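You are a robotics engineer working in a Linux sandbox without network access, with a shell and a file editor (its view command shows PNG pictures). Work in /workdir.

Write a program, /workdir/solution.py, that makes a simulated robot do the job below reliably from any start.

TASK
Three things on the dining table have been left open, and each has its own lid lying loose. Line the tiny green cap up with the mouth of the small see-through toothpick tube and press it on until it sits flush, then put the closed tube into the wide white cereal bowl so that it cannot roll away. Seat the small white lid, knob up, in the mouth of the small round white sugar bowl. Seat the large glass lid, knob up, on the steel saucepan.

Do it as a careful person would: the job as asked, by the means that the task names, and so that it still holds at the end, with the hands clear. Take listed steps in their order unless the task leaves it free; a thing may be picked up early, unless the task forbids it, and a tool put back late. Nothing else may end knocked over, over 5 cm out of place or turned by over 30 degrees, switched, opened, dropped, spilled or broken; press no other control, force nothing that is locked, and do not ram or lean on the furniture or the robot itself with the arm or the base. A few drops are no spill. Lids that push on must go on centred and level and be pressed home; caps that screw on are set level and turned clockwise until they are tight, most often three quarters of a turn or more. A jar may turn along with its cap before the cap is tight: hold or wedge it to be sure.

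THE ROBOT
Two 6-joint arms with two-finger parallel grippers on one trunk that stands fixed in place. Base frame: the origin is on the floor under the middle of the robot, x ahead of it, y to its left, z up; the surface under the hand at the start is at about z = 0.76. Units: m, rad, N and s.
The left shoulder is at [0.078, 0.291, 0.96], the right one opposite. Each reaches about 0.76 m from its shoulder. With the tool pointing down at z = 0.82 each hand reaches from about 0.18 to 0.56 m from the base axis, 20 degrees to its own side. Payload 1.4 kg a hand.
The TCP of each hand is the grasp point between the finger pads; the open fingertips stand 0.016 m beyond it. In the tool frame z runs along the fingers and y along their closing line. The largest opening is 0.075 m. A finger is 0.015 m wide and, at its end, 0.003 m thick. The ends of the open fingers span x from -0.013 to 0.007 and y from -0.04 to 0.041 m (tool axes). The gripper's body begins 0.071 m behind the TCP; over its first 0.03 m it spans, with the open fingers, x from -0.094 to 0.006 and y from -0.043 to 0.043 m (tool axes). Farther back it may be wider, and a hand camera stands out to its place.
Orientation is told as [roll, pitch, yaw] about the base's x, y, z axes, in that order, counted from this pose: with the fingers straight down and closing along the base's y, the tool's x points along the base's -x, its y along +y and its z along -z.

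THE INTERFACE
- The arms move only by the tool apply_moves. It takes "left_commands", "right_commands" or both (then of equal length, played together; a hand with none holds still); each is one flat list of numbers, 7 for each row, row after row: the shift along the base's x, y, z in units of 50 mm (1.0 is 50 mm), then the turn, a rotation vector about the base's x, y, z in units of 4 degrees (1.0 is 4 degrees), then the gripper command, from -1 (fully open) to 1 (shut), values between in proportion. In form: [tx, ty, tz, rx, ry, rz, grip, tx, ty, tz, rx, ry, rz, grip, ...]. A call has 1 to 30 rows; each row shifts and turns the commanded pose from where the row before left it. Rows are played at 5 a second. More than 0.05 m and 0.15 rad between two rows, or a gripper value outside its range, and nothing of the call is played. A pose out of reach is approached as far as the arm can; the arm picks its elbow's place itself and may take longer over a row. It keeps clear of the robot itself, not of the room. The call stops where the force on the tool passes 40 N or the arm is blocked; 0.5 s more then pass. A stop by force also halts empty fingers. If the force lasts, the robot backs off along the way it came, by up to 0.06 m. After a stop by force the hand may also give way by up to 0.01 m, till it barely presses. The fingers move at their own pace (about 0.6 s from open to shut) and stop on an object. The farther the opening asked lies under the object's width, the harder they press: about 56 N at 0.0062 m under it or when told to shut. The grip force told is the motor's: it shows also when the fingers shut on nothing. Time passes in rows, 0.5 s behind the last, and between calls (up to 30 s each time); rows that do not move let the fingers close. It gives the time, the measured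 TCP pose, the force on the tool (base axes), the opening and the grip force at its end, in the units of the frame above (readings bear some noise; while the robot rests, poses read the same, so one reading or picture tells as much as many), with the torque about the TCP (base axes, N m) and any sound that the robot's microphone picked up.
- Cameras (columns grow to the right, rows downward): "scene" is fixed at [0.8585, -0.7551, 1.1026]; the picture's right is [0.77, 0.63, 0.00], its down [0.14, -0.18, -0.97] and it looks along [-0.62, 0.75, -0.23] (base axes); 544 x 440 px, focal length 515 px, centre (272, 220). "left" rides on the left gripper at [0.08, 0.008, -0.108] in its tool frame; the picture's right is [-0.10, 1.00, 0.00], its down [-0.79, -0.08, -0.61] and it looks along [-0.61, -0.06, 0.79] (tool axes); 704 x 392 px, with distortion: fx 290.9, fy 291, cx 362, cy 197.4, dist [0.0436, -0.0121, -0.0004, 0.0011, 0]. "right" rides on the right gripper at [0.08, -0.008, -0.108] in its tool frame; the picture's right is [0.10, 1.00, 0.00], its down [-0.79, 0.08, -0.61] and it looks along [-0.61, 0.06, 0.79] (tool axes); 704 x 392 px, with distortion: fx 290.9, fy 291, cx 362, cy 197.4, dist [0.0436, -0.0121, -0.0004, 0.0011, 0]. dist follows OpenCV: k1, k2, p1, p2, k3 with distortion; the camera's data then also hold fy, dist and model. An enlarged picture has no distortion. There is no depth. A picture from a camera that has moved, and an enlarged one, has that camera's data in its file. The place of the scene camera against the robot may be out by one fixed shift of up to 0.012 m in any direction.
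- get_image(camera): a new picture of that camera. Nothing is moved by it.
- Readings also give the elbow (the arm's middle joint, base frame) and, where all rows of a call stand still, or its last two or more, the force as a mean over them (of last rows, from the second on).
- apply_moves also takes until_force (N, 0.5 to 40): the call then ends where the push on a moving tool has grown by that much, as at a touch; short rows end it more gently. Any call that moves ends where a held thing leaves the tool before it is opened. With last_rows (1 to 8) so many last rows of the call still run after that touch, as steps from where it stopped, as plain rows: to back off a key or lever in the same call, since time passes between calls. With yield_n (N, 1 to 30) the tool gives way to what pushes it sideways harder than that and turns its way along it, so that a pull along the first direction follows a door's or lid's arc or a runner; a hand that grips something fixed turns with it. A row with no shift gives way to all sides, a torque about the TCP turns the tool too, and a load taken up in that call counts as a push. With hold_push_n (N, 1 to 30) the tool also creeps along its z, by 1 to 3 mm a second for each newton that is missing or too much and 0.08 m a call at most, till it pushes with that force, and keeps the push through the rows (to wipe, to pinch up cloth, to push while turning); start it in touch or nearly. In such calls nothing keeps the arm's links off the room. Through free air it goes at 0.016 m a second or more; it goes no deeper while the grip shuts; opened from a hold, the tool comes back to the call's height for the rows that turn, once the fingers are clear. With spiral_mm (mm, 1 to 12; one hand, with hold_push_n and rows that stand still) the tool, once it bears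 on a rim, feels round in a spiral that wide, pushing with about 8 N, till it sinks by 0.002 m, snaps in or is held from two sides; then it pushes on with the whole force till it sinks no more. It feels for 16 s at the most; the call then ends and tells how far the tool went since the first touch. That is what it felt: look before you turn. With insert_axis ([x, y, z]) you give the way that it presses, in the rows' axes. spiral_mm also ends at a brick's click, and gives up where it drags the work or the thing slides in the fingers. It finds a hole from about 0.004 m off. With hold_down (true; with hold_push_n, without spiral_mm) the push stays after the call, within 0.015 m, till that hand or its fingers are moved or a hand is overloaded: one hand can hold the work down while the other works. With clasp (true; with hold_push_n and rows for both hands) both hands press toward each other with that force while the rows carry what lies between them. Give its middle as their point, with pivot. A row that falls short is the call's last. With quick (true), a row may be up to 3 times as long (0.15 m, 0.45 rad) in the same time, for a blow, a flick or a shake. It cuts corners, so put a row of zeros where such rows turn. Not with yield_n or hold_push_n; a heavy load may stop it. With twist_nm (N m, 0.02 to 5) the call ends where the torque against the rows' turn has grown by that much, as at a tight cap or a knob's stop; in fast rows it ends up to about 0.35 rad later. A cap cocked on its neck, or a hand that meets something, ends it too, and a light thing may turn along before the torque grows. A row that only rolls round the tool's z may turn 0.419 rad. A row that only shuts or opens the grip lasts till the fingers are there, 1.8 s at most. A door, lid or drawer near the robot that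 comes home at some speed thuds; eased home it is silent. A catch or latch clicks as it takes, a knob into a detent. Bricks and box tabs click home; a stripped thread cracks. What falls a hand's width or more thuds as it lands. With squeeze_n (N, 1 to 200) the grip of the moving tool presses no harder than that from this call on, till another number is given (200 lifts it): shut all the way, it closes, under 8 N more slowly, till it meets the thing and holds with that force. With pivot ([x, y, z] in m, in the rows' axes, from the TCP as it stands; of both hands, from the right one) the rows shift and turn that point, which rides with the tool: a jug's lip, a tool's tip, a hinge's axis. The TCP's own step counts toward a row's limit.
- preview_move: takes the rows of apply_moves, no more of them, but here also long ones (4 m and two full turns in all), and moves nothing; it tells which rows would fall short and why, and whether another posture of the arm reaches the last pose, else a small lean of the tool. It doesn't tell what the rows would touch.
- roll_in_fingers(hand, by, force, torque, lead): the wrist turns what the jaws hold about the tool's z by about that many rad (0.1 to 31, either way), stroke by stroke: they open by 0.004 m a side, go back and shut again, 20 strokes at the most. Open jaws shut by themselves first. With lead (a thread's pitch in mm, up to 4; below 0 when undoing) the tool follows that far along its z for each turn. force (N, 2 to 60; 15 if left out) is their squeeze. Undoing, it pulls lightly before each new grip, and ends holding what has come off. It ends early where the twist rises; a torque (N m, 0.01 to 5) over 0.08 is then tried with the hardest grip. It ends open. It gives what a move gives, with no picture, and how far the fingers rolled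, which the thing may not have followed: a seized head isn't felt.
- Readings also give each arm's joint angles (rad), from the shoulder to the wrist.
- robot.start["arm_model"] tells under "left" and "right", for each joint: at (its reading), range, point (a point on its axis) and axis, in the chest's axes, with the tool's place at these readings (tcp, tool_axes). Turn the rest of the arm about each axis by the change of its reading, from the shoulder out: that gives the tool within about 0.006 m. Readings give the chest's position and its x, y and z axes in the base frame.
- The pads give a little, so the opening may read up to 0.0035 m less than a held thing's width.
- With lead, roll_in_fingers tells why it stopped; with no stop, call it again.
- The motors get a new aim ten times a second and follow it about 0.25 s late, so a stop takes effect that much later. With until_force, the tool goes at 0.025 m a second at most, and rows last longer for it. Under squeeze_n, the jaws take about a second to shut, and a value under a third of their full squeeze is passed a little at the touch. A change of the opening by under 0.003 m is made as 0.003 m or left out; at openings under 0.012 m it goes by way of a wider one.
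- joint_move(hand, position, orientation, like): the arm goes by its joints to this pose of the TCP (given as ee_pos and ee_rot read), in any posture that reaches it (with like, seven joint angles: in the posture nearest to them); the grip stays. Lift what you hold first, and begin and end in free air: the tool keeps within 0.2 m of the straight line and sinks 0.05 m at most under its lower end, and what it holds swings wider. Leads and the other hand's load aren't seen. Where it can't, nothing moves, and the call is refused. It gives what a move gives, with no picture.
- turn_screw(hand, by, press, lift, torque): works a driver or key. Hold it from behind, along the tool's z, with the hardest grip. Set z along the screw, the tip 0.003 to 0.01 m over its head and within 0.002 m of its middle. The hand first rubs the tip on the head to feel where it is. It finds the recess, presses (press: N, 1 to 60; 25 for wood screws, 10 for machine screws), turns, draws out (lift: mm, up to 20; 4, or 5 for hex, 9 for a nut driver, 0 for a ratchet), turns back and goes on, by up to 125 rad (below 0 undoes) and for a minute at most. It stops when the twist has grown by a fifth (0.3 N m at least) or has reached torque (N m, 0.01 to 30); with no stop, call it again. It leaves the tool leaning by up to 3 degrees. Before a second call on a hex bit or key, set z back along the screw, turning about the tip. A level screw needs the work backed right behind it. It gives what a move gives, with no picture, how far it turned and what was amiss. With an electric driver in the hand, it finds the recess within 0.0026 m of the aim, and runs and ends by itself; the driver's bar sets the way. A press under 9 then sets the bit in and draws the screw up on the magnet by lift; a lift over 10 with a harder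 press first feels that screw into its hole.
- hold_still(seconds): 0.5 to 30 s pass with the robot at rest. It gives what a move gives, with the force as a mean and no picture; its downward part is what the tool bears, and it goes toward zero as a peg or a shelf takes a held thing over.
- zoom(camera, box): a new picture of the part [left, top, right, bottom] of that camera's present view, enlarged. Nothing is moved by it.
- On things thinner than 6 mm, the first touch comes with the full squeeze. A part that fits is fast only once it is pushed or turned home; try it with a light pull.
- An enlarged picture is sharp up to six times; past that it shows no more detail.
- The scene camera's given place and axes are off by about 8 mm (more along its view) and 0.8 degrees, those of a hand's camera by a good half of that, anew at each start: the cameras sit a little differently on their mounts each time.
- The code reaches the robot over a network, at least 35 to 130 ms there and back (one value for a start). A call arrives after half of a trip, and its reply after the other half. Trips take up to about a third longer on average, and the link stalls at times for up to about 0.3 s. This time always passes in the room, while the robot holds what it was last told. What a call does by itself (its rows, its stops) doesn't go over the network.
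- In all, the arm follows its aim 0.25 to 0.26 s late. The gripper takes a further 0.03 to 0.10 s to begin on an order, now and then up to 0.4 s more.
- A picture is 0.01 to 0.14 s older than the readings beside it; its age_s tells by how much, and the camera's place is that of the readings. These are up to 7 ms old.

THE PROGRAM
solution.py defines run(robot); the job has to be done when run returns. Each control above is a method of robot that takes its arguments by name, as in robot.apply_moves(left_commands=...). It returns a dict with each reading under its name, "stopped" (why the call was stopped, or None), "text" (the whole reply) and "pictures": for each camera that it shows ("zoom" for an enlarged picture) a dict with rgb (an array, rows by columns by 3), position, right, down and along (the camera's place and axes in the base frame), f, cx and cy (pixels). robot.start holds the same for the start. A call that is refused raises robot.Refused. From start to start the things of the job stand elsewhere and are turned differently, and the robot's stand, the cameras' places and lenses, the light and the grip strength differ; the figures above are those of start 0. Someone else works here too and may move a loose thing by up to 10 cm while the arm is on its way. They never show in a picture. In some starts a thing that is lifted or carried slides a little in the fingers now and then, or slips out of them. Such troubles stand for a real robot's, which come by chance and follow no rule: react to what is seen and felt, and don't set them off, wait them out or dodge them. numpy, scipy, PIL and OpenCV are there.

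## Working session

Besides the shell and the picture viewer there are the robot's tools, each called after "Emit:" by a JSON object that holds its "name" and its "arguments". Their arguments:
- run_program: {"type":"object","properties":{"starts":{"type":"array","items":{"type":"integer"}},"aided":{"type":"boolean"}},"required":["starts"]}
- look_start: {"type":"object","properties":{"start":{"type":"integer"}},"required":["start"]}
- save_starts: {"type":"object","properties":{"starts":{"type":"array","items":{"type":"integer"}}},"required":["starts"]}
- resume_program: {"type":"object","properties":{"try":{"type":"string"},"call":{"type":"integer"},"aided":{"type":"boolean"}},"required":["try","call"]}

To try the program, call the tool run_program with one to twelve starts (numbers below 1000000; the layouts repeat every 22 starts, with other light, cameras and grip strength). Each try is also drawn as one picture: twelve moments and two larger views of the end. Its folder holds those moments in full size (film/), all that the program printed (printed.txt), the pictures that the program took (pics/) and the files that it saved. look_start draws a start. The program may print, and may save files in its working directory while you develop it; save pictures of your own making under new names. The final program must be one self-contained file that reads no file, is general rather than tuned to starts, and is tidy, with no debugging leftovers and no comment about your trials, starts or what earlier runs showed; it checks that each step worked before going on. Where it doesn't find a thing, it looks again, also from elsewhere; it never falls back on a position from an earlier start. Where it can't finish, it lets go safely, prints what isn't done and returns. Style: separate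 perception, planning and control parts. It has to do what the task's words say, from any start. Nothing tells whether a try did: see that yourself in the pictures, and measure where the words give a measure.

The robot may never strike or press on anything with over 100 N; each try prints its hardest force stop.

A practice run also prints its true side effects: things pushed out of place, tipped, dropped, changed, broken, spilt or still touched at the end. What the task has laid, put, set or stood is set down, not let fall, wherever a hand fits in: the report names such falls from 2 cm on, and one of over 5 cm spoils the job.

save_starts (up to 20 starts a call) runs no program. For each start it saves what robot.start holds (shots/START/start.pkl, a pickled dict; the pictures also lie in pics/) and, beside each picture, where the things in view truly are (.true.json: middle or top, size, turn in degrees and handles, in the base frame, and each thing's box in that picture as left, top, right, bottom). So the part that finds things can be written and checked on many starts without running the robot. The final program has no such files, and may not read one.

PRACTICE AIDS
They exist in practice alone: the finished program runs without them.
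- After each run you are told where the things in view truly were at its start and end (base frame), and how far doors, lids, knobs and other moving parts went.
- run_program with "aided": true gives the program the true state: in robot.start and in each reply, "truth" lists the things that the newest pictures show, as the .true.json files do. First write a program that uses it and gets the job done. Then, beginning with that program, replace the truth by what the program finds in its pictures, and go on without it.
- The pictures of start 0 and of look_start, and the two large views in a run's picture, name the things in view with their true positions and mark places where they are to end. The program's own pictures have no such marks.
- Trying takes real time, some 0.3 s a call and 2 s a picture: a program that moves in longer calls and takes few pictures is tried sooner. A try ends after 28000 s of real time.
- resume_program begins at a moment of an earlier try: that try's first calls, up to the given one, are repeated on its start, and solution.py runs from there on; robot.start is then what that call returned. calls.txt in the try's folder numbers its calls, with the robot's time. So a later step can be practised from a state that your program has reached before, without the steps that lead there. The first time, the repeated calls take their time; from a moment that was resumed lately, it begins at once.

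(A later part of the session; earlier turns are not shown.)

```bash
cd /workdir; wc -l runs/012*/log.txt; ./lg 012_ . 170 | head -190
```

```text
1336 runs/012_start17/log.txt
[  0   0.0] >> survey
[  0   0.0] #0 propose l cereal bowl OK f291 q[0.84] c0.85  at [557   7 794]
[  0   0.0] #1 propose l saucepan OK f291 q[0.63] c0.44  at [578 236 805] 1.0s
[  0   0.0] #2 propose l glass lid OK f291 q[0.52] c0.95  at [314 344 789] 1.2s
[  0   0.0] #3 propose l sugar bowl OK f291 q[0.73] c1.00  at [ 496 -261  792] 1.2s
[  0   0.0] #4 propose l sugar lid OK f291 q[0.82] c1.00  at [ 400 -153  778]
[  0   0.0] #5 _accept l cereal bowl OK f291 q[0.84] c0.85  at [588 -13 794] err [ 8.2 -2.7  0.1]
[  0   0.0] #6 _accept l sugar lid OK f291 q[0.82] c1.00  at [ 428 -186  778] err [ 8.8 -4.4 -0. ]
[  0   0.0] #7 _accept l sugar bowl OK f291 q[0.73] c1.00  at [ 529 -302  792] err [1.3 1.9 0.5]
[  0   0.0] #8 _accept l saucepan OK f291 q[0.63] c0.44  at [596 230 805] err [15.9 -0.1 -3.9]
[  0   0.0] #9 track r cereal bowl OK f291 q[0.8 0.8] c0.82 in [-17.5   0.9   8.6] 0.9 at [586 -14 794] err [ 5.8 -4.4  0.1]
[  0   0.0] #10 track r saucepan OK f291 q[0.74 0.74] c0.41 in [ 3.7 -6.3 -5. ] 0.0 at [595 227 805] err [15.2 -3.1 -3.9]
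[  0   0.0] #11 track r sugar bowl OK f291 q[0.65 0.64] c0.44 in [-1.4 -0.5 -1.4] 0.0 at [ 537 -306  792] err [ 8.6 -1.6  0.5]
[  0   0.0] #12 track r sugar lid OK f291 q[0.81] c1.00 in [ 2.7 -0.7 -1.2] 0.2 at [ 427 -185  778] err [ 8.1 -3.   0. ]
[  0   0.0] #13 propose r glass lid MISS f291 q[0.5  0.44] c0.63 
[  0   0.0] >> locate cereal bowl saucepan glass lid sugar bowl sugar lid cap tube
[  1  10.3]    mv l14 [ 389  206 1034] F[-2  0 -2] o74.9   
[  2  10.3] #14 track l cereal bowl OK f291 q[0.85 0.85] c0.96 in [ 7.6 -1.5 -0.3] 0.8 at [586 -11 794] err [ 6.4 -1.1  0.1]
[  2  10.3] #15 track l saucepan OK f291 q[0.67 0.67] c0.97 in [-2.4 -1.6 -1.4] 0.2 at [589 227 805] err [ 9.  -2.9 -3.8]
[  2  10.3] #16 track l sugar bowl OK f291 q[0.77] c1.00 in [ 0.2 -0.3 -0.3] 0.0 at [ 534 -305  792] err [ 6.4 -1.3  0.5]
[  2  10.3] #17 track l sugar lid OK f291 q[0.79] c1.00 in [ 0.1 -0.5  0.5] 0.1 at [ 426 -184  778] err [ 6.5 -2.4 -0.1]
[  2  10.3] #18 propose l glass lid MISS f291 q[0.66 0.34] c0.17 
[  2  10.3] #19 propose l cap OK f291 q[0.88] c1.00  at [457  89 769]
[  2  10.3] #20 propose l cap MISS f291 q[0.38 0.38] c1.00 
[  2  10.3] #21 propose l cap MISS f291 q[0.34 0.34] c1.00 
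[  2  10.3] #22 propose l cap MISS f291 q[0.48 0.41] c0.45 
[  2  10.3] #23 propose l cap MISS f291 q[0.42 0.39] c1.00 
[  3  10.3] #24 propose l cap OK f1777 q[0.87] c1.00  at [457  88 769]
[  3  10.3] #25 _accept l cap OK f1777 q[0.87] c1.00  at [456  88 769] ax [ 0. -0.  1.] err [ 5.7 -2.  -0.2]
[  3  10.3] #26 propose l tube MISS f291 q[0.4  0.39] c0.64 
[  3  10.3] #27 propose l tube MISS f291 q[0.4  0.39] c1.00 
[  3  10.3] #28 propose l tube MISS f291 q[0.36 0.33] c0.49 
[  3  10.3] #29 propose l tube MISS f291 q[0.42 0.37] c0.40 
[  3  10.3] #30 propose l tube OK f291 q[0.5] c0.40  at [785 260 771]
[  4  10.3] #31 propose l tube MISS f1752 q[0.35 0.33] c0.25 
[  5  10.3] #32 propose l tube MISS f1752 q[0.47 0.39] c0.57 
[  6  10.3] #33 propose l tube OK f1635 q[0.63] c1.00  at [482  -2 771] 1.2s
[  6  10.3] #34 _accept l tube OK f1635 q[0.63] c1.00  at [480  -2 771] ax [ 1.   -0.01 -0.  ] err [ 4.5 -1.3  0.9]
[  7  22.1]    mv r14 [ 397 -204 1039] F[-4 -2 -3] o74.9   
[  8  22.1] #35 track r cereal bowl OK f291 q[0.89 0.89] c0.95 in [ 9.4  7.3 -1.4] 0.9 at [582 -13 794] err [ 2.5 -2.6  0.2]
[  8  22.1] #36 track r saucepan OK f291 q[0.76 0.76] c1.00 in [5.3 1.5 1.3] 0.0 at [587 231 805] err [ 7.1  0.8 -3.8]
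[  8  22.1] #37 track r sugar bowl OK f291 q[0.8  0.79] c0.85 in [ 1.5 -0.5 -0.7] 0.2 at [ 528 -306  793] err [ 0.4 -2.   0.6]
[  8  22.1] #38 track r sugar lid OK f291 q[0.98 0.98] c0.19 in [-3.9  0.8  2.8] 0.2 at [ 423 -186  778] err [ 4.  -3.8 -0.1]
[  8  22.1] #39 propose r glass lid MISS f291 q[0.51 0.41] c0.18 
[  9  26.7]    mv l15 [ 346  174 1035] F[-2  3 -3] o74.9   ['left hand out of reach, approached as far as the arm can: row 13 (row 13: joint 4 at its end (1 is at the sho
[ 10  26.7] #40 track l cereal bowl OK f291 q[0.89] c1.00 in [-2.5  0.2 -0.6] 0.1 at [582 -12 794] err [ 1.8 -2.5  0.2]
[ 10  26.7] #41 track l saucepan OK f291 q[0.64 0.64] c0.81 in [-2.6  1.4  1.2] 0.0 at [587 227 805] err [ 6.9 -3.  -3.8]
[ 10  26.7] #42 track l sugar lid OK f291 q[0.85] c1.00 in [-2.  -3.2 -2.2] 0.1 at [ 419 -186  778] err [ 0.1 -4.2 -0.1]
[ 10  26.7] #43 propose l glass lid MISS f291 q[0.74 0.45] c0.36 
[ 11  31.3]    mv r15 [ 342 -165 1040] F[-3 -2 -3] o74.9   ['right hand out of reach, approached as far as the arm can: row 13 (row 13: joint 4 at its end (1 is at the sh
[ 12  31.3] #44 track r cereal bowl OK f291 q[0.87] c1.00 in [ 4.3 -2.9 -0.1] 0.4 at [581 -14 794] err [ 1.2 -3.8  0.2]
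[ 12  31.3] #45 track r saucepan MISS f291 q[0.56 0.52] c0.15 
[ 12  31.3] #46 track r sugar bowl OK f291 q[0.84] c1.00 in [ 1.8 -0.9 -0.2] 0.0 at [ 525 -308  793] err [-2.6 -3.5  0.6]
[ 12  31.3] #47 track r sugar lid OK f291 q[0.85] c1.00 in [1.6 1.1 1.4] 0.0 at [ 417 -185  778] err [-2.3 -3.3 -0. ]
[ 12  31.3] #48 propose r glass lid OK f291 q[0.59] c1.00  at [318 311 789]
[ 12  31.3] #49 _accept r glass lid OK f291 q[0.59] c1.00  at [320 310 789] err [  2.6 -19.6   0.1]
[ 12  31.3] >> fetch_both
[ 12  31.3] >> pick cap [left] 
[ 13  37.3]    mv l17 [451  98 847] F[0 0 2] o74.9   
[ 14  37.3] #50 track l cereal bowl OK f291 q[0.85 0.85] c0.81 in [-1.1  3.9 -0.3] 0.2 at [581 -15 794] err [ 0.8 -5.4  0.1]
[ 14  37.3] #51 track l saucepan OK f291 q[0.67 0.67] c0.35 in [-1.   0.4  0.8] 0.0 at [587 224 805] err [ 6.6 -6.1 -3.8]
[ 14  37.3] #52 track l sugar bowl OK f291 q[0.57 0.54] c0.86 in [ 0.2  0.5 -0.3] 0.1 at [ 525 -309  793] err [-2.9 -4.6  0.6]
[ 14  37.3] #53 track l sugar lid OK f291 q[0.75] c1.00 in [-0.   0.4  0.4] 0.2 at [ 417 -186  778] err [-1.9 -4.5  0. ]
[ 15  37.3] #54 track l cap OK f1297 q[0.86 0.3 ] c1.00 in [1.1 0.3 2. ] 0.1 at [453  86 769] ax [0. 0. 1.] err [ 3.2 -3.9 -0.3]
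[ 15  37.3] >> close_in left cap T[ 2  0 20]z[-0.34  0.   -0.94] T[449  88 780]z[ 0.3  -0.17 -0.94]
[ 16  40.1]    mv l3 [451  98 846] F[0 0 2] o43.9   
[ 17  41.7]    mv l5 [460  93 807] F[0 0 2] o43.9   
[ 18  41.7] #55 track l cap OK f1137 q[0.85 0.42] c1.00 in [0.4 1.1 1.1] 0.1 at [454  86 769] ax [0. 0. 1.] err [ 3.8 -4.3 -0.4]
[ 19  43.2]    mv l3 [462  92 787] F[-3  2  1] o43.9   
[ 20  43.2] #56 track l cap OK f1078 q[0.85 0.85] c1.00 in [0.4 0.5 0.7] 0.1 at [454  86 769] ax [-0.  0.  1.] err [ 4.1 -4.5 -0.4]
[ 21  45.1]    mv l5 [452  94 776] F[-3  1  1] o43.9   
[ 22  46.1]    mv l2 [449  96 775] F[-4  2  0] o43.9   
[ 23  47.1]    mv l2 [449  96 775] F[-4  1  1] o43.9   
[ 24  47.1] #57 track l cap OK f1139 q[0.83 0.28] c1.00 in [-1.6  1.1  0.5] 0.0 at [454  85 769] ax [-0.  0.  1.] err [ 4.3 -4.8 -0.4]
[ 25  48.4]    mv l2 [447  92 775] F[0 1 0] o43.9   
[ 26  49.4]    mv l2 [448  92 775] F[ 1  0 -2] o43.9   
[ 27  50.4]    mv l2 [448  93 776] F[ 2  0 -1] o43.9   
[ 28  51.4]    mv l2 [448  93 776] F[ 4 -1 -1] o43.9   
[ 29  53.4]    mv l3 [448  94 775] F[ 4 -2 -1] o21.5 {'squeeze_n': 35}  
[ 30  55.4]    mv l7 [458  92 812] F[ 0 -1 -3] o21.5   
[ 31  55.4] #58 track l cap OK f1127 q[0.8 0.8] c0.45 in [-0.   0.1  0.2] 0.4 at [466  83 806] ax [-0.08  0.04  1.  ] err [ 6.9 -4.  -0.5]
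[ 31  55.4] >> pick tube [right] 
[ 32  59.8]    mv l16 [426 165 806] F[ 5 -2 -2] o21.5   
[ 33  63.8]    mv r17 [442   8 850] F[0 0 2] o74.9   
[ 34  63.8] #59 track r cereal bowl OK f291 q[0.82 0.82] c0.79 in [ 0.9  2.  -2. ] 0.4 at [582 -17 794] err [ 1.6 -6.9  0. ]
[ 34  63.8] #60 track r saucepan OK f291 q[0.71] c0.39 in [-0.1  0.2 -2.2] 0.3 at [587 222 805] err [ 7.4 -8.3 -3.6]
[ 35  63.8] #61 track r tube OK f1096 q[0.8 0.8] c1.00 in [-0.3 -1.1  1.9] 0.4 at [474  -6 770] ax [ 1.   -0.02 -0.  ] err [-0.5 -4.9  0.5]
[ 35  63.8] >> close_in right tube T[8 0 6]z[-0.87  0.    0.5 ] T[454  -6 779]z[ 0.5  -0.01 -0.87]
[ 36  66.2]    mv r3 [442   8 849] F[1 1 2] o41.9   
[ 37  67.8]    mv r5 [449  11 810] F[0 0 2] o41.9   
[ 38  67.8] #62 track r tube OK f1090 q[0.82 0.33] c1.00 in [-1.5  0.7  1.9] 0.0 at [475  -6 770] ax [ 1.   -0.02 -0.  ] err [ 0.2 -4.6  0.4]
[ 39  69.5]    mv r3 [457   3 788] F[-5 -4  1] o41.9   
[ 40  69.5] #63 track r tube OK f1086 q[0.85 0.85] c1.00 in [0.1 0.6 0.9] 0.0 at [476  -5 770] ax [ 1.   -0.02 -0.  ] err [ 0.5 -4.4  0.4]
[ 41  71.1]    mv r3 [460   7 785] F[-2 -2  0] o41.9   
[ 42  72.1]    mv r2 [457   5 782] F[-3 -1  2] o41.9   
[ 43  72.1] #64 track r tube OK f1084 q[0.86 0.86] c1.00 in [-0.1 -0.2  0.6] 0.0 at [476  -5 770] ax [ 1.   -0.02 -0.  ] err [ 0.6 -4.3  0.4]
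[ 44  73.5]    mv r2 [456   4 780] F[-4 -3  1] o41.9   
[ 45  74.5]    mv r2 [457   4 781] F[-4 -3  2] o41.9   
[ 46  76.5]    mv r3 [457   3 780] F[-3 -2  1] o19.8 {'squeeze_n': 35}  
[ 47  78.3]    mv r6 [454   3 815] F[ 3  2 -2] o19.8   
[ 48  78.3] #65 track r tube OK f1084 q[0.85 0.85] c0.56 in [0.2 0.  0.2] 0.2 at [474  -6 805] ax [ 1.   -0.03  0.04] err [ 1.  -2.9  1.1]
[ 48  78.3] >> line_up
[ 48  78.3] == meeting tube cap -> [T[402  34 812]z[-0.23  0.75 -0.62],T[395  84 823]z[ 0.33 -0.86 -0.4 ]] 
[ 49  83.2]    mv l16 [442 199 798] F[ 4 -1 -2] o21.5   
[ 50  89.8]    mv r30 [414  45 814] F[0 0 2] o19.8   
[ 51  90.6]    mv r1 [414  45 814] F[0 0 2] o19.8   
[ 52  97.0]    mv l29 [420 141 840] F[0 0 3] o21.5   
[ 53  97.0] #66 track r tube OK f897 q[0.72 0.71] c0.56 in [ 0.  -0.   0.2] 0.0 at [412  62 814] ax [0.03 0.92 0.38] err [-0.9 -0.4  2. ]
[ 53  97.0] #67 track r cap OK f897 q[0.9  0.11] c0.67 in [6.3 5.4 2.1] 0.7 at [419 130 845] ax [-0.09  0.92  0.37] err [ 2.6 -4.6  0.3]
[ 54  97.0] #68 track l cap OK f504 q[0.86 0.86] c0.47 in [ 0.1 -0.1  0.8] 0.9 at [420 130 844] ax [-0.08  0.93  0.37] err [ 3.6 -5.3 -0.6]
[ 54  97.0] #69 track l tube OK f504 q[0.76 0.76] c0.86 in [-1.4 -2.4  2.2] 0.5 at [415  58 811] ax [0.03 0.93 0.37] err [ 1.6 -3.5 -1.3]
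[ 55 100.5]    mv l8 [432 117 826] F[1 1 2] o21.5   
[ 56 100.5] #70 track r tube OK f890 q[0.76] c0.57 in [-0.   0.   0.2] 0.1 at [414  58 810] ax [0.03 0.93 0.37] err [ 1.4 -3.5 -0.5]
[ 56 100.5] #71 track r cap OK f890 q[0.92 0.92] c0.33 in [ 0.1 -0.5 -0.5] 0.3 at [433 108 832] ax [-0.32  0.84  0.43] err [ 3.1 -6.4 -0.5]
[ 57 100.5] #72 track l cap OK f497 q[0.82] c0.46 in [0.  0.  0.2] 0.1 at [433 107 832] ax [-0.32  0.84  0.43] err [ 3.3 -6.8 -1.1]
[ 57 100.5] #73 track l tube OK f497 q[0.74 0.74] c0.82 in [-0.4 -2.2  0.9] 0.2 at [415  58 810] ax [0.02 0.93 0.37] err [ 1.8 -4.  -0.6]
[ 58 102.6]    mv l3 [428 103 818] F[-2  1  3] o21.5   
[ 59 102.6] #74 track r tube OK f957 q[0.77] c0.56 in [0.  0.  0.2] 0.0 at [415  58 810] ax [0.02 0.93 0.37] err [ 1.7 -3.9 -0.6]
[ 60 102.6] #75 track l cap OK f497 q[0.81] c0.46 in [0. 0. 0.] 0.1 at [430  95 824] ax [-0.31  0.84  0.44] err [ 3.8 -3.9 -1.2]
[ 60 102.6] #76 track l tube OK f497 q[0.66 0.66] c0.84 in [0.2 0.1 0.4] 0.1 at [415  58 810] ax [0.02 0.93 0.37] err [ 1.9 -3.9 -0.7]
[ 60 102.6] == rim -> [16.721 -2.509  6.589] 
[ 61 105.4]    mv l4 [413 101 818] F[ 2 -2 -2] o21.5   
[ 62 106.3]    mv l2 [409 101 821] F[ 1 -1 -4] o21.5   
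[ 63 107.3]    mv l2 [409 102 821] F[ 2 -2 -3] o21.5   
[ 64 107.3] #77 track r tube OK f964 q[0.77] c0.57 in [0.  0.  0.1] 0.0 at [415  58 810] ax [0.03 0.93 0.37] err [ 1.7 -4.1 -0.7]
[ 64 107.3] #78 track r cap OK f964 q[0.79 0.79] c0.25 in [ 1.5  0.3 -0.4] 0.1 at [409  93 827] ax [-0.22  0.88  0.43] err [ 2.8 -2.9 -1. ]
[ 65 107.3] #79 track l cap OK f627 q[0.85] c0.47 in [-0.  0. -0.] 0.2 at [409  93 827] ax [-0.22  0.88  0.42] err [ 2.9 -3.3 -1.4]
[ 65 107.3] #80 track l tube OK f627 q[0.72 0.72] c0.54 in [0.2 0.3 0. ] 0.1 at [415  58 810] ax [0.02 0.93 0.37] err [ 2.  -3.8 -0.9]
[ 65 107.3] == rim -> [-5.182 -0.7    4.427] 
[ 66 109.3]    mv l2 [409 103 822] F[1 0 1] o21.5   
[ 67 110.3]    mv l2 [410 104 822] F[0 0 3] o21.5   
[ 68 111.3]    mv l2 [409 104 819] F[-2  0  3] o21.5   
[ 69 111.3] #81 track r tube OK f999 q[0.77] c0.56 in [-0.   0.   0.1] 0.0 at [415  58 810] ax [0.02 0.93 0.37] err [ 2.8 -3.8 -1. ]
[ 69 111.3] #82 track r cap OK f999 q[0.83 0.83] c0.21 in [-0.1  0.1 -0.2] 0.0 at [409  95 825] ax [-0.23  0.88  0.43] err [ 3.3 -4.3 -0.4]
[ 70 111.3] #83 track l cap OK f617 q[0.85] c0.47 in [-0.  0. -0.] 0.1 at [410  94 824] ax [-0.23  0.88  0.42] err [ 3.6 -4.9 -0.8]
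[ 70 111.3] #84 track l tube OK f617 q[0.68 0.68] c0.60 in [-0.3 -0.6  0.2] 0.1 at [415  58 810] ax [0.02 0.93 0.37] err [ 2.8 -4.  -1.1]
[ 70 111.3] == rim -> [-3.656  1.884  5.734] 
[ 71 113.4]    mv l2 [409 103 819] F[-2  0  2] o21.5   
[ 72 114.4]    mv l2 [412 104 821] F[-1 -1  4] o21.5   
[ 73 115.4]    mv l2 [411 102 822] F[-1  1  2] o21.5   
[ 74 115.4] #85 track r tube OK f948 q[0.77] c0.56 in [-0.   0.   0.1] 0.0 at [415  58 810] ax [0.02 0.93 0.37] err [ 2.7 -3.9 -0.2]
[ 74 115.4] #86 track r cap OK f948 q[0.78 0.78] c0.42 in [-0.7  0.4  0.2] 0.1 at [412  93 827] ax [-0.23  0.88  0.41] err [ 3.3 -4.9 -0.6]
[ 75 115.4] #87 track l cap OK f604 q[0.86] c0.47 in [-0.  0. -0.] 0.1 at [412  93 827] ax [-0.23  0.88  0.41] err [ 3.5 -5.3 -0.8]
[ 75 115.4] #88 track l tube OK f604 q[0.69 0.69] c0.68 in [-0.5 -1.1  0.4] 0.1 at [414  58 810] ax [0.02 0.93 0.37] err [ 2.5 -4.4 -0.3]
[ 75 115.4] == rim -> [-1.427 -2.159  6.486] 
[ 76 117.9]    mv l2 [410 102 820] F[-1 -1  1] o21.5   
[ 77 118.9]    mv l2 [410 101 818] F[ 0  0 -1] o21.5   
[ 78 119.9]    mv l2 [409 101 818] F[ 0 -1 -2] o21.5   
[ 79 119.9] #89 track r tube OK f999 q[0.77] c0.56 in [-0.   0.   0.1] 0.0 at [414  58 809] ax [0.03 0.93 0.37] err [ 2.3 -4.2 -0.6]
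[ 79 119.9] #90 track r cap OK f999 q[0.85 0.66] c0.23 in [ 0.3 -0.  -0.1] 0.0 at [410  93 824] ax [-0.22  0.88  0.43] err [ 3.3 -4.  -0.4]
[ 80 119.9] #91 track l cap OK f617 q[0.86] c0.47 in [-0.  0. -0.] 0.1 at [410  93 823] ax [-0.22  0.88  0.43] err [ 3.2 -4.4 -0.9]
[ 80 119.9] #92 track l tube OK f617 q[0.72 0.72] c0.56 in [-0.1 -0.6  0.2] 0.0 at [414  58 809] ax [0.02 0.93 0.37] err [ 2.4 -4.4 -0.6]
[ 80 119.9] == rim -> [-2.61   1.569  4.555] 
[ 81 121.9]    mv l2 [409 102 819] F[ 2  0 -5] o21.5   
[ 82 122.8]    mv l2 [408 101 819] F[ 1  1 -1] o21.5   
[ 83 123.8]    mv l2 [409 101 821] F[0 0 0] o21.5   
[ 84 123.8] #93 track r tube OK f963 q[0.77] c0.57 in [0.  0.  0.1] 0.0 at [414  58 809] ax [0.03 0.93 0.37] err [ 2.2 -3.4 -0.7]
[ 84 123.8] #94 track r cap OK f963 q[0.81 0.81] c0.30 in [ 0.4  0.1 -0.1] 0.0 at [409  93 827] ax [-0.23  0.88  0.41] err [ 2.3 -4.  -0.3]
[ 85 123.8] #95 track l cap OK f614 q[0.86] c0.48 in [-0.  0. -0.] 0.0 at [409  93 826] ax [-0.23  0.88  0.41] err [ 2.4 -4.4 -0.8]
[ 85 123.8] #96 track l tube OK f614 q[0.68 0.68] c0.59 in [-0.  -0.5  0.2] 0.0 at [414  58 809] ax [0.02 0.93 0.37] err [ 2.3 -3.5 -0.7]
[ 85 123.8] == rim -> [-3.968 -1.263  5.738] 
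[ 86 126.3]    mv l2 [409 102 820] F[-3  0  0] o21.5   
[ 87 127.3]    mv l2 [410 101 821] F[-2  0  2] o21.5   
[ 88 128.3]    mv l2 [410 100 821] F[-3  0  2] o21.5   
[ 88 128.3] >> slide_on
[ 89 134.9]    mv l30 [419  90 814] F[-3  0  2] o21.5   
[ 90 137.5]    mv l10 [419  83 813] F[-2  1  2] o21.5   
[ 91 137.5] #97 track r tube OK f1025 q[0.75 0.75] c0.41 in [-0.   0.   0.1] 0.2 at [416  56 809] ax [0.03 0.93 0.37] err [ 0.6 -2.8 -0.4]
[ 91 137.5] #98 track r cap OK f1025 q[0.64 0.34] c0.26 in [0.8 0.  3.3] 7.7 at [418  75 818] ax [-0.1   0.92  0.38] err [ 2.  -3.8  0.6]
[ 92 137.5] #99 track l cap OK f728 q[0.87 0.87] c0.39 in [-0.  -1.4  1.1] 7.3 at [418  73 816] ax [0.03 0.93 0.37] err [ 2.1 -6.  -0.6]
[ 92 137.5] #100 track l tube OK f728 q[0.83 0.7 ] c0.29 in [-0.7 -0.8  1.6] 0.9 at [417  54 809] ax [0.03 0.93 0.37] err [ 1.6 -4.9 -0.3]
[ 92 137.5] == rim -> [  0.265   0.085 -12.42 ] 
[ 92 137.5] >> press_home
[ 93 137.5]    preview_move   ['every row is in reach']
[ 94 142.2]    mv l10 [433  81 809] F[-2 13  6] o21.5 r10 [430  47 810] F[ -7 -14  -3] o19.8   ['heard: snap']
[ 95 144.6]    mv l9 [435  80 808] F[0 4 2] o21.5 r9 [430  43 807] F[ 5 -1  0] o19.8   
[ 95 144.6] == press_together left right -> True 
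[ 96 146.0]    mv l3 [434  77 808] F[-1  2  1] o44.6   
[ 97 147.6]    mv l5 [453 110 819] F[ 2 -1 -3] o44.6   
[ 97 147.6] == viewpoint left [0.428 0.07  0.813] -> T[403  95 866]z[ 0.77 -0.03 -0.64] 
[ 98 152.0]    mv l16 [428  92 856] F[ 3 -2 -2] o44.6   
[ 99 152.0] #101 track l cap OK f698 q[0.59 0.59] c1.00 in [ 3.  -0.2  3.1] 0.8 at [426  81 819] ax [0.03 0.89 0.45] err [ 3.3 -2.7 -1.3] 1.0s
[ 99 152.0] == cap_gap left tube -> 0.0001 1.8s
[ 99 152.0] >> stow_tube
[ 99 152.0] == bedding right T[8 0 5]z[-0.87  0.    0.5 ] -> T[563 -28 796]z[ 0.36  0.19 -0.91] 
[100 158.0]    mv l17 [ 350  328 1016] F[ 0 -1 -2] o44.6   
[101 164.4]    mv r29 [567 -13 874] F[-7 -4 -1] o19.8   
[102 164.4] #102 track r cereal bowl OK f291 q[0.82 0.82] c0.71 in [-1.3 -0.1 -0.3] 0.1 at [582 -18 794] err [ 2.3 -7.6  0.2]
[102 164.4] #103 track r saucepan OK f291 q[0.7] c0.95 in [ 0.2  1.3 -0.5] 0.4 at [588 221 806] err [ 8.1 -8.8 -3.5]
[103 164.4] #104 track r closed tube OK f1025 q[0.86 0.52] c0.47 in [ 0.  -1.3  0.5] 2.5 at [588 -12 858] ax [ 0.88  0.47 -0.1 ]
```

View /workdir/runs/012_start17/film.png

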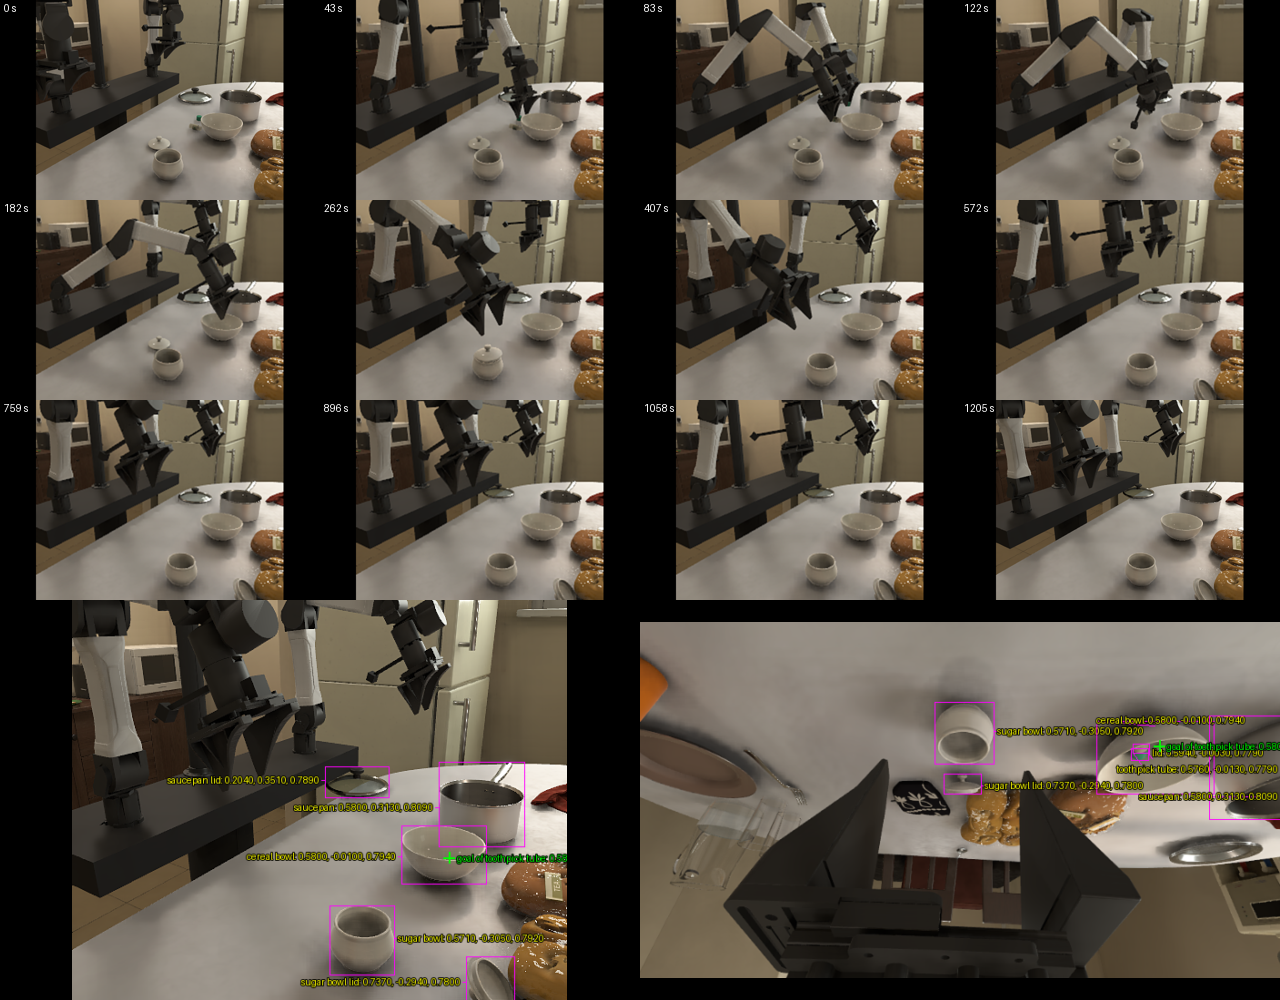

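```bash
cd /workdir; ls -l --time-style=full-iso runs/012*/ | head -12; ls -l --time-style=full-iso solution.py; tail -1 runs/012*/log.txt; ./lg 012_ . 150 | sed -n 191,330p | sed -e 's/  */ /g'
```

```text
total 60844
-rw-r--r-- 1 agent agent    12618 1970-01-01 00:00:00.000000000 +0000 calls.txt
drwxr-xr-x 2 agent agent     4096 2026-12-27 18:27:36.261635712 +0000 film
-rw-r--r-- 1 agent agent  1230775 1970-01-01 00:00:00.000000000 +0000 film.png
-rw-r--r-- 1 agent agent   116575 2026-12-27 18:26:49.954606468 +0000 log.txt
drwxr-xr-x 2 agent agent    20480 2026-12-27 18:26:37.064304388 +0000 pics
-rw-r--r-- 1 agent agent      539 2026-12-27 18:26:49.954606468 +0000 printed.txt
-rw-r--r-- 1 agent agent 60798802 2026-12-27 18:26:50.253633772 +0000 rec.pkl
-rw-r--r-- 1 agent agent   100598 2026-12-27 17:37:02.233507742 +0000 solution.py
-rw-r--r-- 1 agent agent 100598 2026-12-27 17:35:28.377503783 +0000 solution.py
[568 1204.6] END pics 247 cpu 257
[104 164.4] #105 track r cereal bowl OK f560 q[0.73] c0.72 in [-0. 0. -0.1] 0.0 at [582 -18 794] err [ 2.2 -8.2 0.1]
[104 164.4] == bedding right T[8 0 5]z[-0.84 -0. 0.54] -> T[563 -28 798]z[ 0.36 0.19 -0.91] 
[105 169.3] mv r15 [568 -13 873] F[-6 -3 -1] o19.8 
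[106 171.1] mv r6 [570 -12 810] F[0 0 1] o19.8 
[107 172.4] mv r3 [562 -18 804] F[-13 -6 0] o19.8 
[107 172.4] >> let_go right 0.0360 0.0080 0.1745
[108 173.8] mv r3 [562 -17 805] F[-7 -4 0] o35.6 
[109 176.4] mv r10 [567 -14 910] F[-8 -4 -1] o35.6 
[110 177.8] mv r3 [566 -15 908] F[0 0 1] o74.6 
[110 177.8] >> look_at [ 0.582 -0.018 0.794] 0.2000 closed tube
[110 177.8] == viewpoint right [ 0.582 -0.018 0.794] -> T[566 -27 878]z[ 0.44 0.24 -0.87] 
[111 182.2] mv r16 [570 -13 871] F[8 5 1] o74.6 
[112 182.2] #106 track r cereal bowl OK f291 q[0.84 0.84] c0.78 in [-0.1 0.5 -0.5] 0.1 at [582 -18 794] err [ 2.2 -8.2 0.1]
[112 182.2] #107 track r saucepan OK f291 q[0.7] c0.61 in [-0. 1.1 -0.4] 0.3 at [588 221 806] err [ 8. -9. -3.5]
[112 182.2] #108 propose r closed tube MISS f291 q[0.32 0.32] c1.00 
[112 182.2] #109 propose r closed tube MISS f291 q[0.36 0.33] c1.00 
[113 182.2] #110 propose r closed tube MISS f1202 q[0.32 0.29] c1.00 1.7s
[114 182.2] #111 propose r closed tube MISS f1342 q[0.33 0.31] c1.00 1.8s
[114 182.2] >> locate closed tube
[114 182.2] >> look_at [ 0.582 -0.019 0.77 ] 0.2600 closed tube
[114 182.2] == viewpoint right [ 0.582 -0.019 0.77 ] -> T[527 -48 895]z[ 0.44 0.24 -0.87] 
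[115 191.3] mv r15 [534 -34 888] F[7 5 0] o74.6 
[116 191.3] #112 track r cereal bowl OK f291 q[0.82] c0.95 in [-0.9 -0.2 -0.2] 0.1 at [582 -18 794] err [ 2.2 -8.5 0.1]
[116 191.3] #113 track r saucepan OK f291 q[0.77 0.68] c0.72 in [1.3 1.8 1.8] 0.1 at [589 223 806] err [ 9. -6.9 -3.4]
[116 191.3] #114 propose r closed tube MISS f291 q[0.34 0.3 ] c1.00 
[116 191.3] #115 propose r closed tube MISS f291 q[0.35 0.31] c1.00 
[117 191.3] #116 propose r closed tube MISS f1631 q[0.34 0.34] c1.00 1.2s
[118 191.3] #117 propose r closed tube MISS f1340 q[0.32 0.3 ] c1.00 1.8s
[119 199.6] mv r15 [ 435 -318 1039] F[4 0 2] o74.6 
[120 199.6] #118 track r cereal bowl OK f291 q[0.84] c0.96 in [-4.9 -3.4 1.5] 0.5 at [582 -19 794] err [ 1.7 -9. 0.1]
[120 199.6] #119 track r sugar bowl OK f291 q[0.84] c0.96 in [1.1 0.5 0.1] 0.1 at [ 526 -311 793] err [-2.5 -7.2 0.7]
[120 199.6] #120 propose r closed tube MISS f291 q[0.4 0.39] c1.00 
[120 199.6] #121 propose r closed tube MISS f291 q[0.44 0.43] c1.00 
[121 199.6] #122 propose r closed tube MISS f1759 q[0.35 0.3 ] c1.00 
[122 199.6] #123 propose r closed tube MISS f1755 q[0.39 0.38] c1.00 
[123 206.4] mv l15 [487 113 999] F[-6 3 -3] o44.6 
[124 206.4] #124 track l cereal bowl OK f291 q[0.91 0.91] c1.00 in [ 2.9 1.8 -0.3] 0.2 at [582 -19 794] err [ 1.8 -8.9 0.1]
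[124 206.4] #125 track l saucepan OK f291 q[0.8 0.8] c0.36 in [-1.8 -0.6 0.8] 0.2 at [588 221 806] err [ 8. -8.6 -3.4]
[124 206.4] #126 track l sugar bowl OK f291 q[0.8] c1.00 in [-0.7 -0.2 -1.3] 0.0 at [ 525 -311 793] err [-2.7 -7.4 0.8]
[124 206.4] #127 track l sugar lid OK f291 q[0.86] c1.00 in [ 0.3 -0.7 -0. ] 0.2 at [ 418 -189 778] err [-1.3 -6.6 -0. ]
[124 206.4] #128 propose l closed tube OK f291 q[0.49] c0.67 at [598 -18 771]
[124 206.4] #129 propose l closed tube MISS f291 q[0.42 0.42] c1.00 
[124 206.4] #130 propose l closed tube MISS f291 q[0.48 0.47] c1.00 
[124 206.4] #131 propose l closed tube MISS f291 q[0.38 0.33] c1.00 
[125 206.4] #132 propose l closed tube OK f1497 q[0.73] c0.68 at [584 -26 771] 1.6s
[125 206.4] #133 _accept l closed tube OK f1497 q[0.73] c0.68 at [584 -26 771] ax [0.88 0.47 0. ]
[125 206.4] >> seat_lid sugar lid sugar bowl
[125 206.4] >> pick sugar lid [left,right] 
[126 214.4] mv r16 [ 419 -203 873] F[0 0 2] o74.6 
[127 214.4] #134 track r cereal bowl OK f291 q[0.79] c0.84 in [ 4.2 -0.4 0.2] 0.3 at [582 -18 794] err [ 1.9 -8.5 0. ]
[127 214.4] #135 track r saucepan OK f291 q[0.65 0.6 ] c0.64 in [-0.1 0.6 -0.5] 0.1 at [587 222 806] err [ 7. -8.2 -3.4]
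[127 214.4] #136 track r glass lid MISS f291 q[0.52 0.47] c0.75 
[127 214.4] #137 track r sugar bowl OK f291 q[0.76 0.76] c0.34 in [ 0.6 -1. 1.3] 0.2 at [ 526 -311 793] err [-2.2 -7. 0.8]
[127 214.4] #138 track r sugar lid OK f291 q[0.84] c1.00 in [-0.7 -0. 0.9] 0.1 at [ 419 -188 778] err [-0.4 -6.1 0. ]
[127 214.4] #139 propose r glass lid MISS f291 q[0.49 0.36] c0.74 
[128 214.4] #140 track r sugar lid OK f961 q[0.87] c1.00 in [-0. 0.2 0.2] 0.1 at [ 419 -188 778] err [-0.3 -5.9 0. ]
[128 214.4] >> close_in right sugar lid T[12 0 37]z[-0.42 0. -0.91] T[ 416 -192 799]z[ 0.21 0.37 -0.91]
[129 218.6] mv r3 [ 419 -203 872] F[-2 -1 1] o40.6 
[130 220.1] mv r5 [ 424 -192 829] F[ 0 -1 2] o40.6 
[131 220.1] #141 track r sugar lid OK f807 q[0.83 0.83] c1.00 in [ 1.4 -0.2 0.2] 0.1 at [ 419 -188 778] err [-0.4 -5.8 0.1]
[132 221.6] mv r3 [ 426 -185 813] F[1 0 2] o40.6 
[133 221.6] #142 track r sugar lid OK f752 q[0.82 0.82] c1.00 in [0.4 0. 0.3] 0.1 at [ 419 -188 778] err [-0.4 -5.8 0.1]
[134 223.1] mv r3 [ 416 -184 800] F[ 0 -1 2] o40.6 
[135 223.1] #143 track r sugar lid OK f759 q[0.78 0.78] c0.93 in [ 0.6 -0.3 0.1] 0.0 at [ 418 -188 778] err [-0.5 -5.7 0.1]
[136 225.4] mv r3 [ 414 -184 798] F[-1 -1 1] o18.8 {'squeeze_n': 30} 
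[137 227.2] mv r6 [ 422 -181 817] F[ 0 1 -3] o18.8 
[138 227.2] #144 track r sugar lid OK f762 q[0.78 0.22] c0.84 in [-0.1 2.8 -0. ] 0.2 at [ 425 -183 797] ax [-0.02 -0.04 1. ] err [ 0.1 -6.8 0.9]
[139 231.9] mv r19 [ 532 -296 894] F[1 0 2] o18.8 
[140 231.9] #145 track r cereal bowl OK f291 q[0.75 0.75] c0.48 in [-3.2 -1.1 1.9] 0.2 at [582 -18 794] err [ 1.8 -8.3 0. ]
[140 231.9] #146 track r sugar bowl OK f291 q[0.69] c0.61 in [-0.2 1.1 -0.4] 0.2 at [ 525 -311 793] err [-2.7 -6.9 0.8]
[140 231.9] #147 propose r glass lid MISS f291 q[0.44 0.35] c0.75 
[141 231.9] #148 track r sugar lid OK f545 q[0.81 0.8 ] c0.84 in [ 0.2 -1.7 0.3] 0.2 at [ 535 -303 871] ax [-0.06 -0.01 1. ] err [-4. -7.8 -0.2]
[141 231.9] #149 track r sugar bowl OK f545 q[0.76] c0.62 in [-0. 0. -0.1] 0.1 at [ 525 -311 793] err [-2.8 -6.8 0.8]
[142 234.7] mv r3 [ 525 -304 878] F[-2 0 0] o18.8 
[143 234.7] #150 track r sugar lid OK f556 q[0.81] c0.85 in [ 0. -0.1 0.2] 0.1 at [ 526 -311 855] ax [-0.01 -0. 1. ] err [-3.7 -7.8 -0.3]
[143 234.7] #151 track r sugar bowl OK f556 q[0.75 0.75] c0.66 in [-0.7 -0.5 -0.1] 0.0 at [ 525 -311 793] err [-3. -6.9 0.8]
[144 236.2] mv r2 [ 524 -306 874] F[-1 0 1] o18.8 
[145 237.2] mv r2 [ 524 -304 872] F[6 1 0] o18.8 
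[146 237.2] #152 track r sugar lid OK f555 q[0.81] c0.85 in [ 0. -0. 0.1] 0.0 at [ 525 -312 849] ax [0. 0. 1.] err [-3.1 -5.5 -0.3]
[146 237.2] #153 track r sugar bowl OK f555 q[0.8 0.8] c0.59 in [ 0.9 -0.7 -0. ] 0.0 at [ 525 -311 793] err [-3. -6.8 0.8]
[147 238.6] mv r2 [ 523 -304 871] F[ 0 -1 2] o18.8 
[147 238.6] >> lower right T[ 519 -311 857]z[ 0.43 -0. -0.9 ]
[148 240.2] mv r5 [ 530 -304 865] F[3 0 5] o18.8 
[149 242.0] mv r6 [ 535 -303 865] F[ 0 -1 3] o18.8 
[149 242.0] >> let_go right 0.0410 0.0030 0.0524
[150 243.3] mv r3 [ 540 -302 866] F[ 1 -1 2] o40.6 
[151 245.5] mv r8 [ 521 -298 933] F[ 0 0 -3] o40.6 
[152 247.1] mv r3 [ 521 -299 934] F[-1 0 -2] o74.6 
[153 247.1] #154 track r sugar lid OK f998 q[0.86 0.85] c0.75 in [ 2.4 -5.8 -8.3] 2.8 at [ 532 -310 841] ax [-0.12 0.01 0.99] err [ 4.2 -7. 0.9]
[154 247.1] #155 track r sugar lid OK f1087 q[0.76] c0.76 in [ 0. 0.1 -0.9] 0.2 at [ 532 -310 841] ax [-0.12 0.01 0.99] err [ 3.7 -7. 1.2]
[154 247.1] !! TROUBLE in seat_lid the sugar bowl isn't where it was
[154 247.1] >> seat_lid sugar lid sugar bowl
[154 247.1] >> locate sugar lid sugar bowl
[154 247.1] >> look_at [ 0.525 -0.311 0.793] 0.2600 sugar lid sugar bowl
[154 247.1] == viewpoint right [ 0.525 -0.311 0.793] -> None 
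[154 247.1] == viewpoint left [ 0.525 -0.311 0.793] -> None 
[155 252.6] mv l16 [ 353 324 1031] F[ 7 -1 3] o44.6 ['left hand out of reach, approached as far as the arm can: row 13 (row 13: joint 4 at its 
[156 252.6] #156 track l cereal bowl OK f291 q[0.82] c1.00 in [ 3.4 -8.6 1.4] 0.7 at [582 -18 794] err [ 2.4 -7.5 -0. ]
[156 252.6] #157 track l saucepan OK f291 q[0.68 0.68] c0.81 in [-2. -1.2 -0.3] 0.2 at [587 222 806] err [ 6.8 -8.2 -3.4]
[156 252.6] #158 track l glass lid OK f291 q[0.8 0.79] c0.39 in [17.4 0.4 1.8] 0.2 at [324 322 789] err [ 7.4 -7.8 0. ]
[156 252.6] #159 propose l sugar bowl MISS f291 q[0.59 0.38] c0.21 
[157 257.6] mv r16 [ 334 -324 1023] F[ 1 -1 -1] o74.6 ['right hand out of reach, approached as far as the arm can: row 14 (row 14: joint 4 at its
[158 257.6] #160 track r cereal bowl OK f291 q[0.83] c1.00 in [-3.6 -1.4 1.7] 0.3 at [582 -18 794] err [ 2.5 -8.1 -0. ]
[158 257.6] #161 track r sugar bowl OK f291 q[0.81] c0.69 in [ 1.1 -1.4 -0.3] 0.3 at [ 526 -311 793] err [-1. -7.7 0.8]
[158 257.6] #162 track r sugar lid OK f291 q[0.78] c0.97 in [-0.4 -3.1 0.1] 0.4 at [ 530 -310 840] ax [-0.11 0.01 0.99] err [ 1.7 -6.7 -0.1]
[158 257.6] >> pick sugar lid [left,right] 
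[159 262.0] mv r16 [ 532 -298 923] F[ 0 -1 3] o74.6 
[160 262.0] #163 track r cereal bowl OK f291 q[0.79 0.79] c0.22 in [-0.2 1. 0.6] 0.2 at [583 -18 794] err [ 2.7 -7.9 -0. ]
[160 262.0] #164 track r sugar lid OK f291 q[0.83 0.83] c0.64 in [ 0.6 0.9 -1.3] 0.2 at [ 529 -310 841] ax [-0.11 0.01 0.99] err [ 1.2 -6.6 0.9]
[161 262.0] #165 track r sugar lid OK f1093 q[0.85 0.84] c0.66 in [ 0.1 -0.2 -0.1] 0.1 at [ 529 -310 841] ax [-0.11 0.01 0.99] err [ 1.2 -6.5 0.8]
[161 262.0] >> close_in right sugar lid T[12 0 37]z[-0.42 0. -0.91] T[ 522 -309 861]z[ 0.52 -0.07 -0.85]
[162 265.3] mv r3 [ 532 -298 922] F[0 0 1] o40.6 
[163 266.9] mv r5 [ 543 -298 882] F[-1 0 2] o40.6 
[164 266.9] #166 track r sugar lid OK f726 q[0.83 0.83] c0.78 in [-1. -0.4 -0.5] 0.0 at [ 529 -310 841] ax [-0.11 0.01 0.99] err [ 1.1 -6.6 0.9]
[165 268.4] mv r3 [ 547 -299 862] F[-6 1 1] o40.6 
[166 268.4] #167 track r sugar lid OK f614 q[0.81 0.8 ] c0.95 in [-0.9 -0.1 -0.3] 0.0 at [ 529 -310 841] ax [-0.11 0.01 0.99] err [ 1. -6.6 1. ]
[167 270.5] mv r6 [ 527 -304 863] F[-4 1 -2] o40.6 
[168 271.4] mv r2 [ 524 -303 863] F[ 1 0 -1] o40.6 
[169 271.4] #168 track r sugar lid OK f754 q[0.81 0.66] c0.84 in [ 0.5 -0.7 -0.4] 0.0 at [ 529 -310 841] ax [-0.11 0.01 0.99] err [ 0.9 -6.6 1. ]
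[170 272.8] mv r2 [ 524 -302 863] F[ 1 -1 0] o40.6 
[171 274.8] mv r3 [ 524 -302 863] F[2 0 0] o18.5 {'squeeze_n': 30} 
[172 277.0] mv r8 [ 557 -302 874] F[-2 0 -2] o18.5 
[173 277.0] #169 track r sugar lid OK f754 q[0.82 0.82] c0.85 in [ 0.2 -0.5 -0.5] 0.3 at [ 564 -311 853] ax [-0.25 0.03 0.97] err [ 0.5 -5.6 1.7]
[174 281.1] mv r16 [ 558 -301 886] F[-6 1 -1] o18.5 
[175 281.1] #170 track r cereal bowl OK f291 q[0.73 0.71] c0.33 in [-0.3 -0. 2.2] 0.2 at [583 -18 794] err [ 2.8 -7.8 -0. ]
[175 281.1] #171 track r sugar bowl OK f291 q[0.65 0.63] c0.35 in [-1. 2.4 1.9] 0.3 at [ 527 -310 793] err [-5.2 -7.5 0.9]
[176 281.1] #172 track r sugar lid OK f555 q[0.8 0.8] c0.85 in [ 0. -0. -0.2] 0.0 at [ 560 -308 861] ax [-0.16 -0.01 0.99] err [-2.9 -8.4 -1.8]
[176 281.1] #173 track r sugar bowl OK f555 q[0.69] c0.34 in [0. 0. 0.7] 0.1 at [ 527 -310 793] err [-5.1 -7.5 0.9]
[177 284.1] mv r6 [ 529 -303 881] F[ 0 0 -1] o18.5 
[178 284.1] #174 track r sugar lid OK f563 q[0.84] c0.85 in [ 0. -0. -0.1] 0.0 at [ 529 -310 857] ax [-0. -0. 1.] err [-2.4 -7.3 -0.8]
[178 284.1] #175 track r sugar bowl OK f563 q[0.74 0.74] c0.65 in [-0.1 0.5 0.6] 0.1 at [ 527 -310 793] err [-5.1 -7.5 0.8]
[179 285.6] mv r2 [ 530 -304 878] F[2 0 1] o18.5 
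[180 286.6] mv r2 [ 527 -303 872] F[1 0 1] o18.5 
[181 287.5] mv r2 [ 527 -304 872] F[-2 -1 1] o18.5 
[182 288.5] mv r2 [ 527 -304 872] F[-4 0 -1] o18.5 
[183 288.5] #176 track r sugar lid OK f562 q[0.84] c0.85 in [ 0. -0. -0.1] 0.0 at [ 526 -311 848] ax [0. 0. 1.] err [-2.9 -7.1 -0.8]
[183 288.5] #177 track r sugar bowl OK f562 q[0.79 0.79] c0.54 in [-0.5 0. 0.6] 0.1 at [ 527 -310 793] err [-5. -7.5 0.8]
[184 290.0] mv r2 [ 529 -304 873] F[-2 0 0] o18.5 
[184 290.0] >> lower right T[ 524 -311 857]z[ 0.42 0.01 -0.91]
[185 291.6] mv r5 [ 533 -304 865] F[ 0 -1 3] o18.5 
```

```bash
cd /workdir; ls -l --time-style=+%H:%M:%S runs/012*/pics/*.png | awk '{print $6,$7}' | sed 's/runs.*pics.//' | sort | awk 'NR<32 || NR%12==0' | tr '\n' ' '; echo; for d in runs/004_* runs/007_* runs/011_start1 runs/011_start9; do echo $d $(ls -l --time-style=+%H:%M:%S $d/solution.py $d/printed.txt | awk '{print $6}') $(ls $d/pics/*.png | wc -l) $(wc -l < $d/calls.txt); done; nproc; uptime; head -5 runs/012*/calls.txt
```

```text
00:00:00 000_left.png 00:00:00 000_right.png 00:00:00 000_scene.png 00:00:00 003_left.png 00:00:00 004_zoom.png 00:00:00 005_zoom.png 00:00:00 007_zoom.png 00:00:00 008_zoom.png 00:00:00 011_right.png 00:00:00 013_left.png 00:00:00 016_right.png 00:00:00 019_left.png 00:00:00 020_zoom.png 00:00:00 023_zoom.png 00:00:00 026_zoom.png 00:00:00 030_zoom.png 00:00:00 039_zoom.png 00:00:00 043_right.png 00:00:00 044_zoom.png 00:00:00 047_zoom.png 00:00:00 050_zoom.png 00:00:00 053_zoom.png 00:00:00 059_zoom.png 00:00:00 067_zoom.png 00:00:00 068_zoom.png 00:00:00 070_zoom.png 00:00:00 071_zoom.png 00:00:00 074_zoom.png 00:00:00 075_zoom.png 00:00:00 079_zoom.png 00:00:00 080_zoom.png 00:00:00 096_zoom.png 00:00:00 138_zoom.png 00:00:00 160_zoom.png 00:00:00 191_zoom.png 00:00:00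 228_right.png 00:00:00 264_right.png 00:00:00 304_right.png 00:00:00 329_left.png 00:00:00 358_right.png 00:00:00 383_right.png 00:00:00 411_left.png 00:00:00 438_right.png 00:00:00 464_zoom.png 00:00:00 491_left.png 00:00:00 518_left.png 00:00:00 546_right.png 00:00:00 573_left.png 00:00:00 601_right.png 
runs/004_start1 15:44:43 15:42:55 34 55
runs/004_start2 15:44:42 15:42:55 34 55
runs/004_start6 15:44:46 15:42:57 34 55
runs/004_start9 15:44:44 15:42:55 34 55
runs/007_start17 16:28:51 16:25:58 22 50
runs/007_start2 16:29:04 16:25:59 22 55
runs/011_start1 17:13:09 17:13:08 3
runs/011_start9 17:13:12 17:13:11 3
2
 18:35:34 up  3:18,  0 users,  load average: 0.07, 0.04, 0.06
1 10.3 s apply_moves
2 10.4 s get_image
3 12.9 s zoom
4 15.7 s zoom
5 16.5 s zoombash: runs/011_start1/calls.txt: No such file or directory
bash: runs/011_start9/calls.txt: No such file or directory
```

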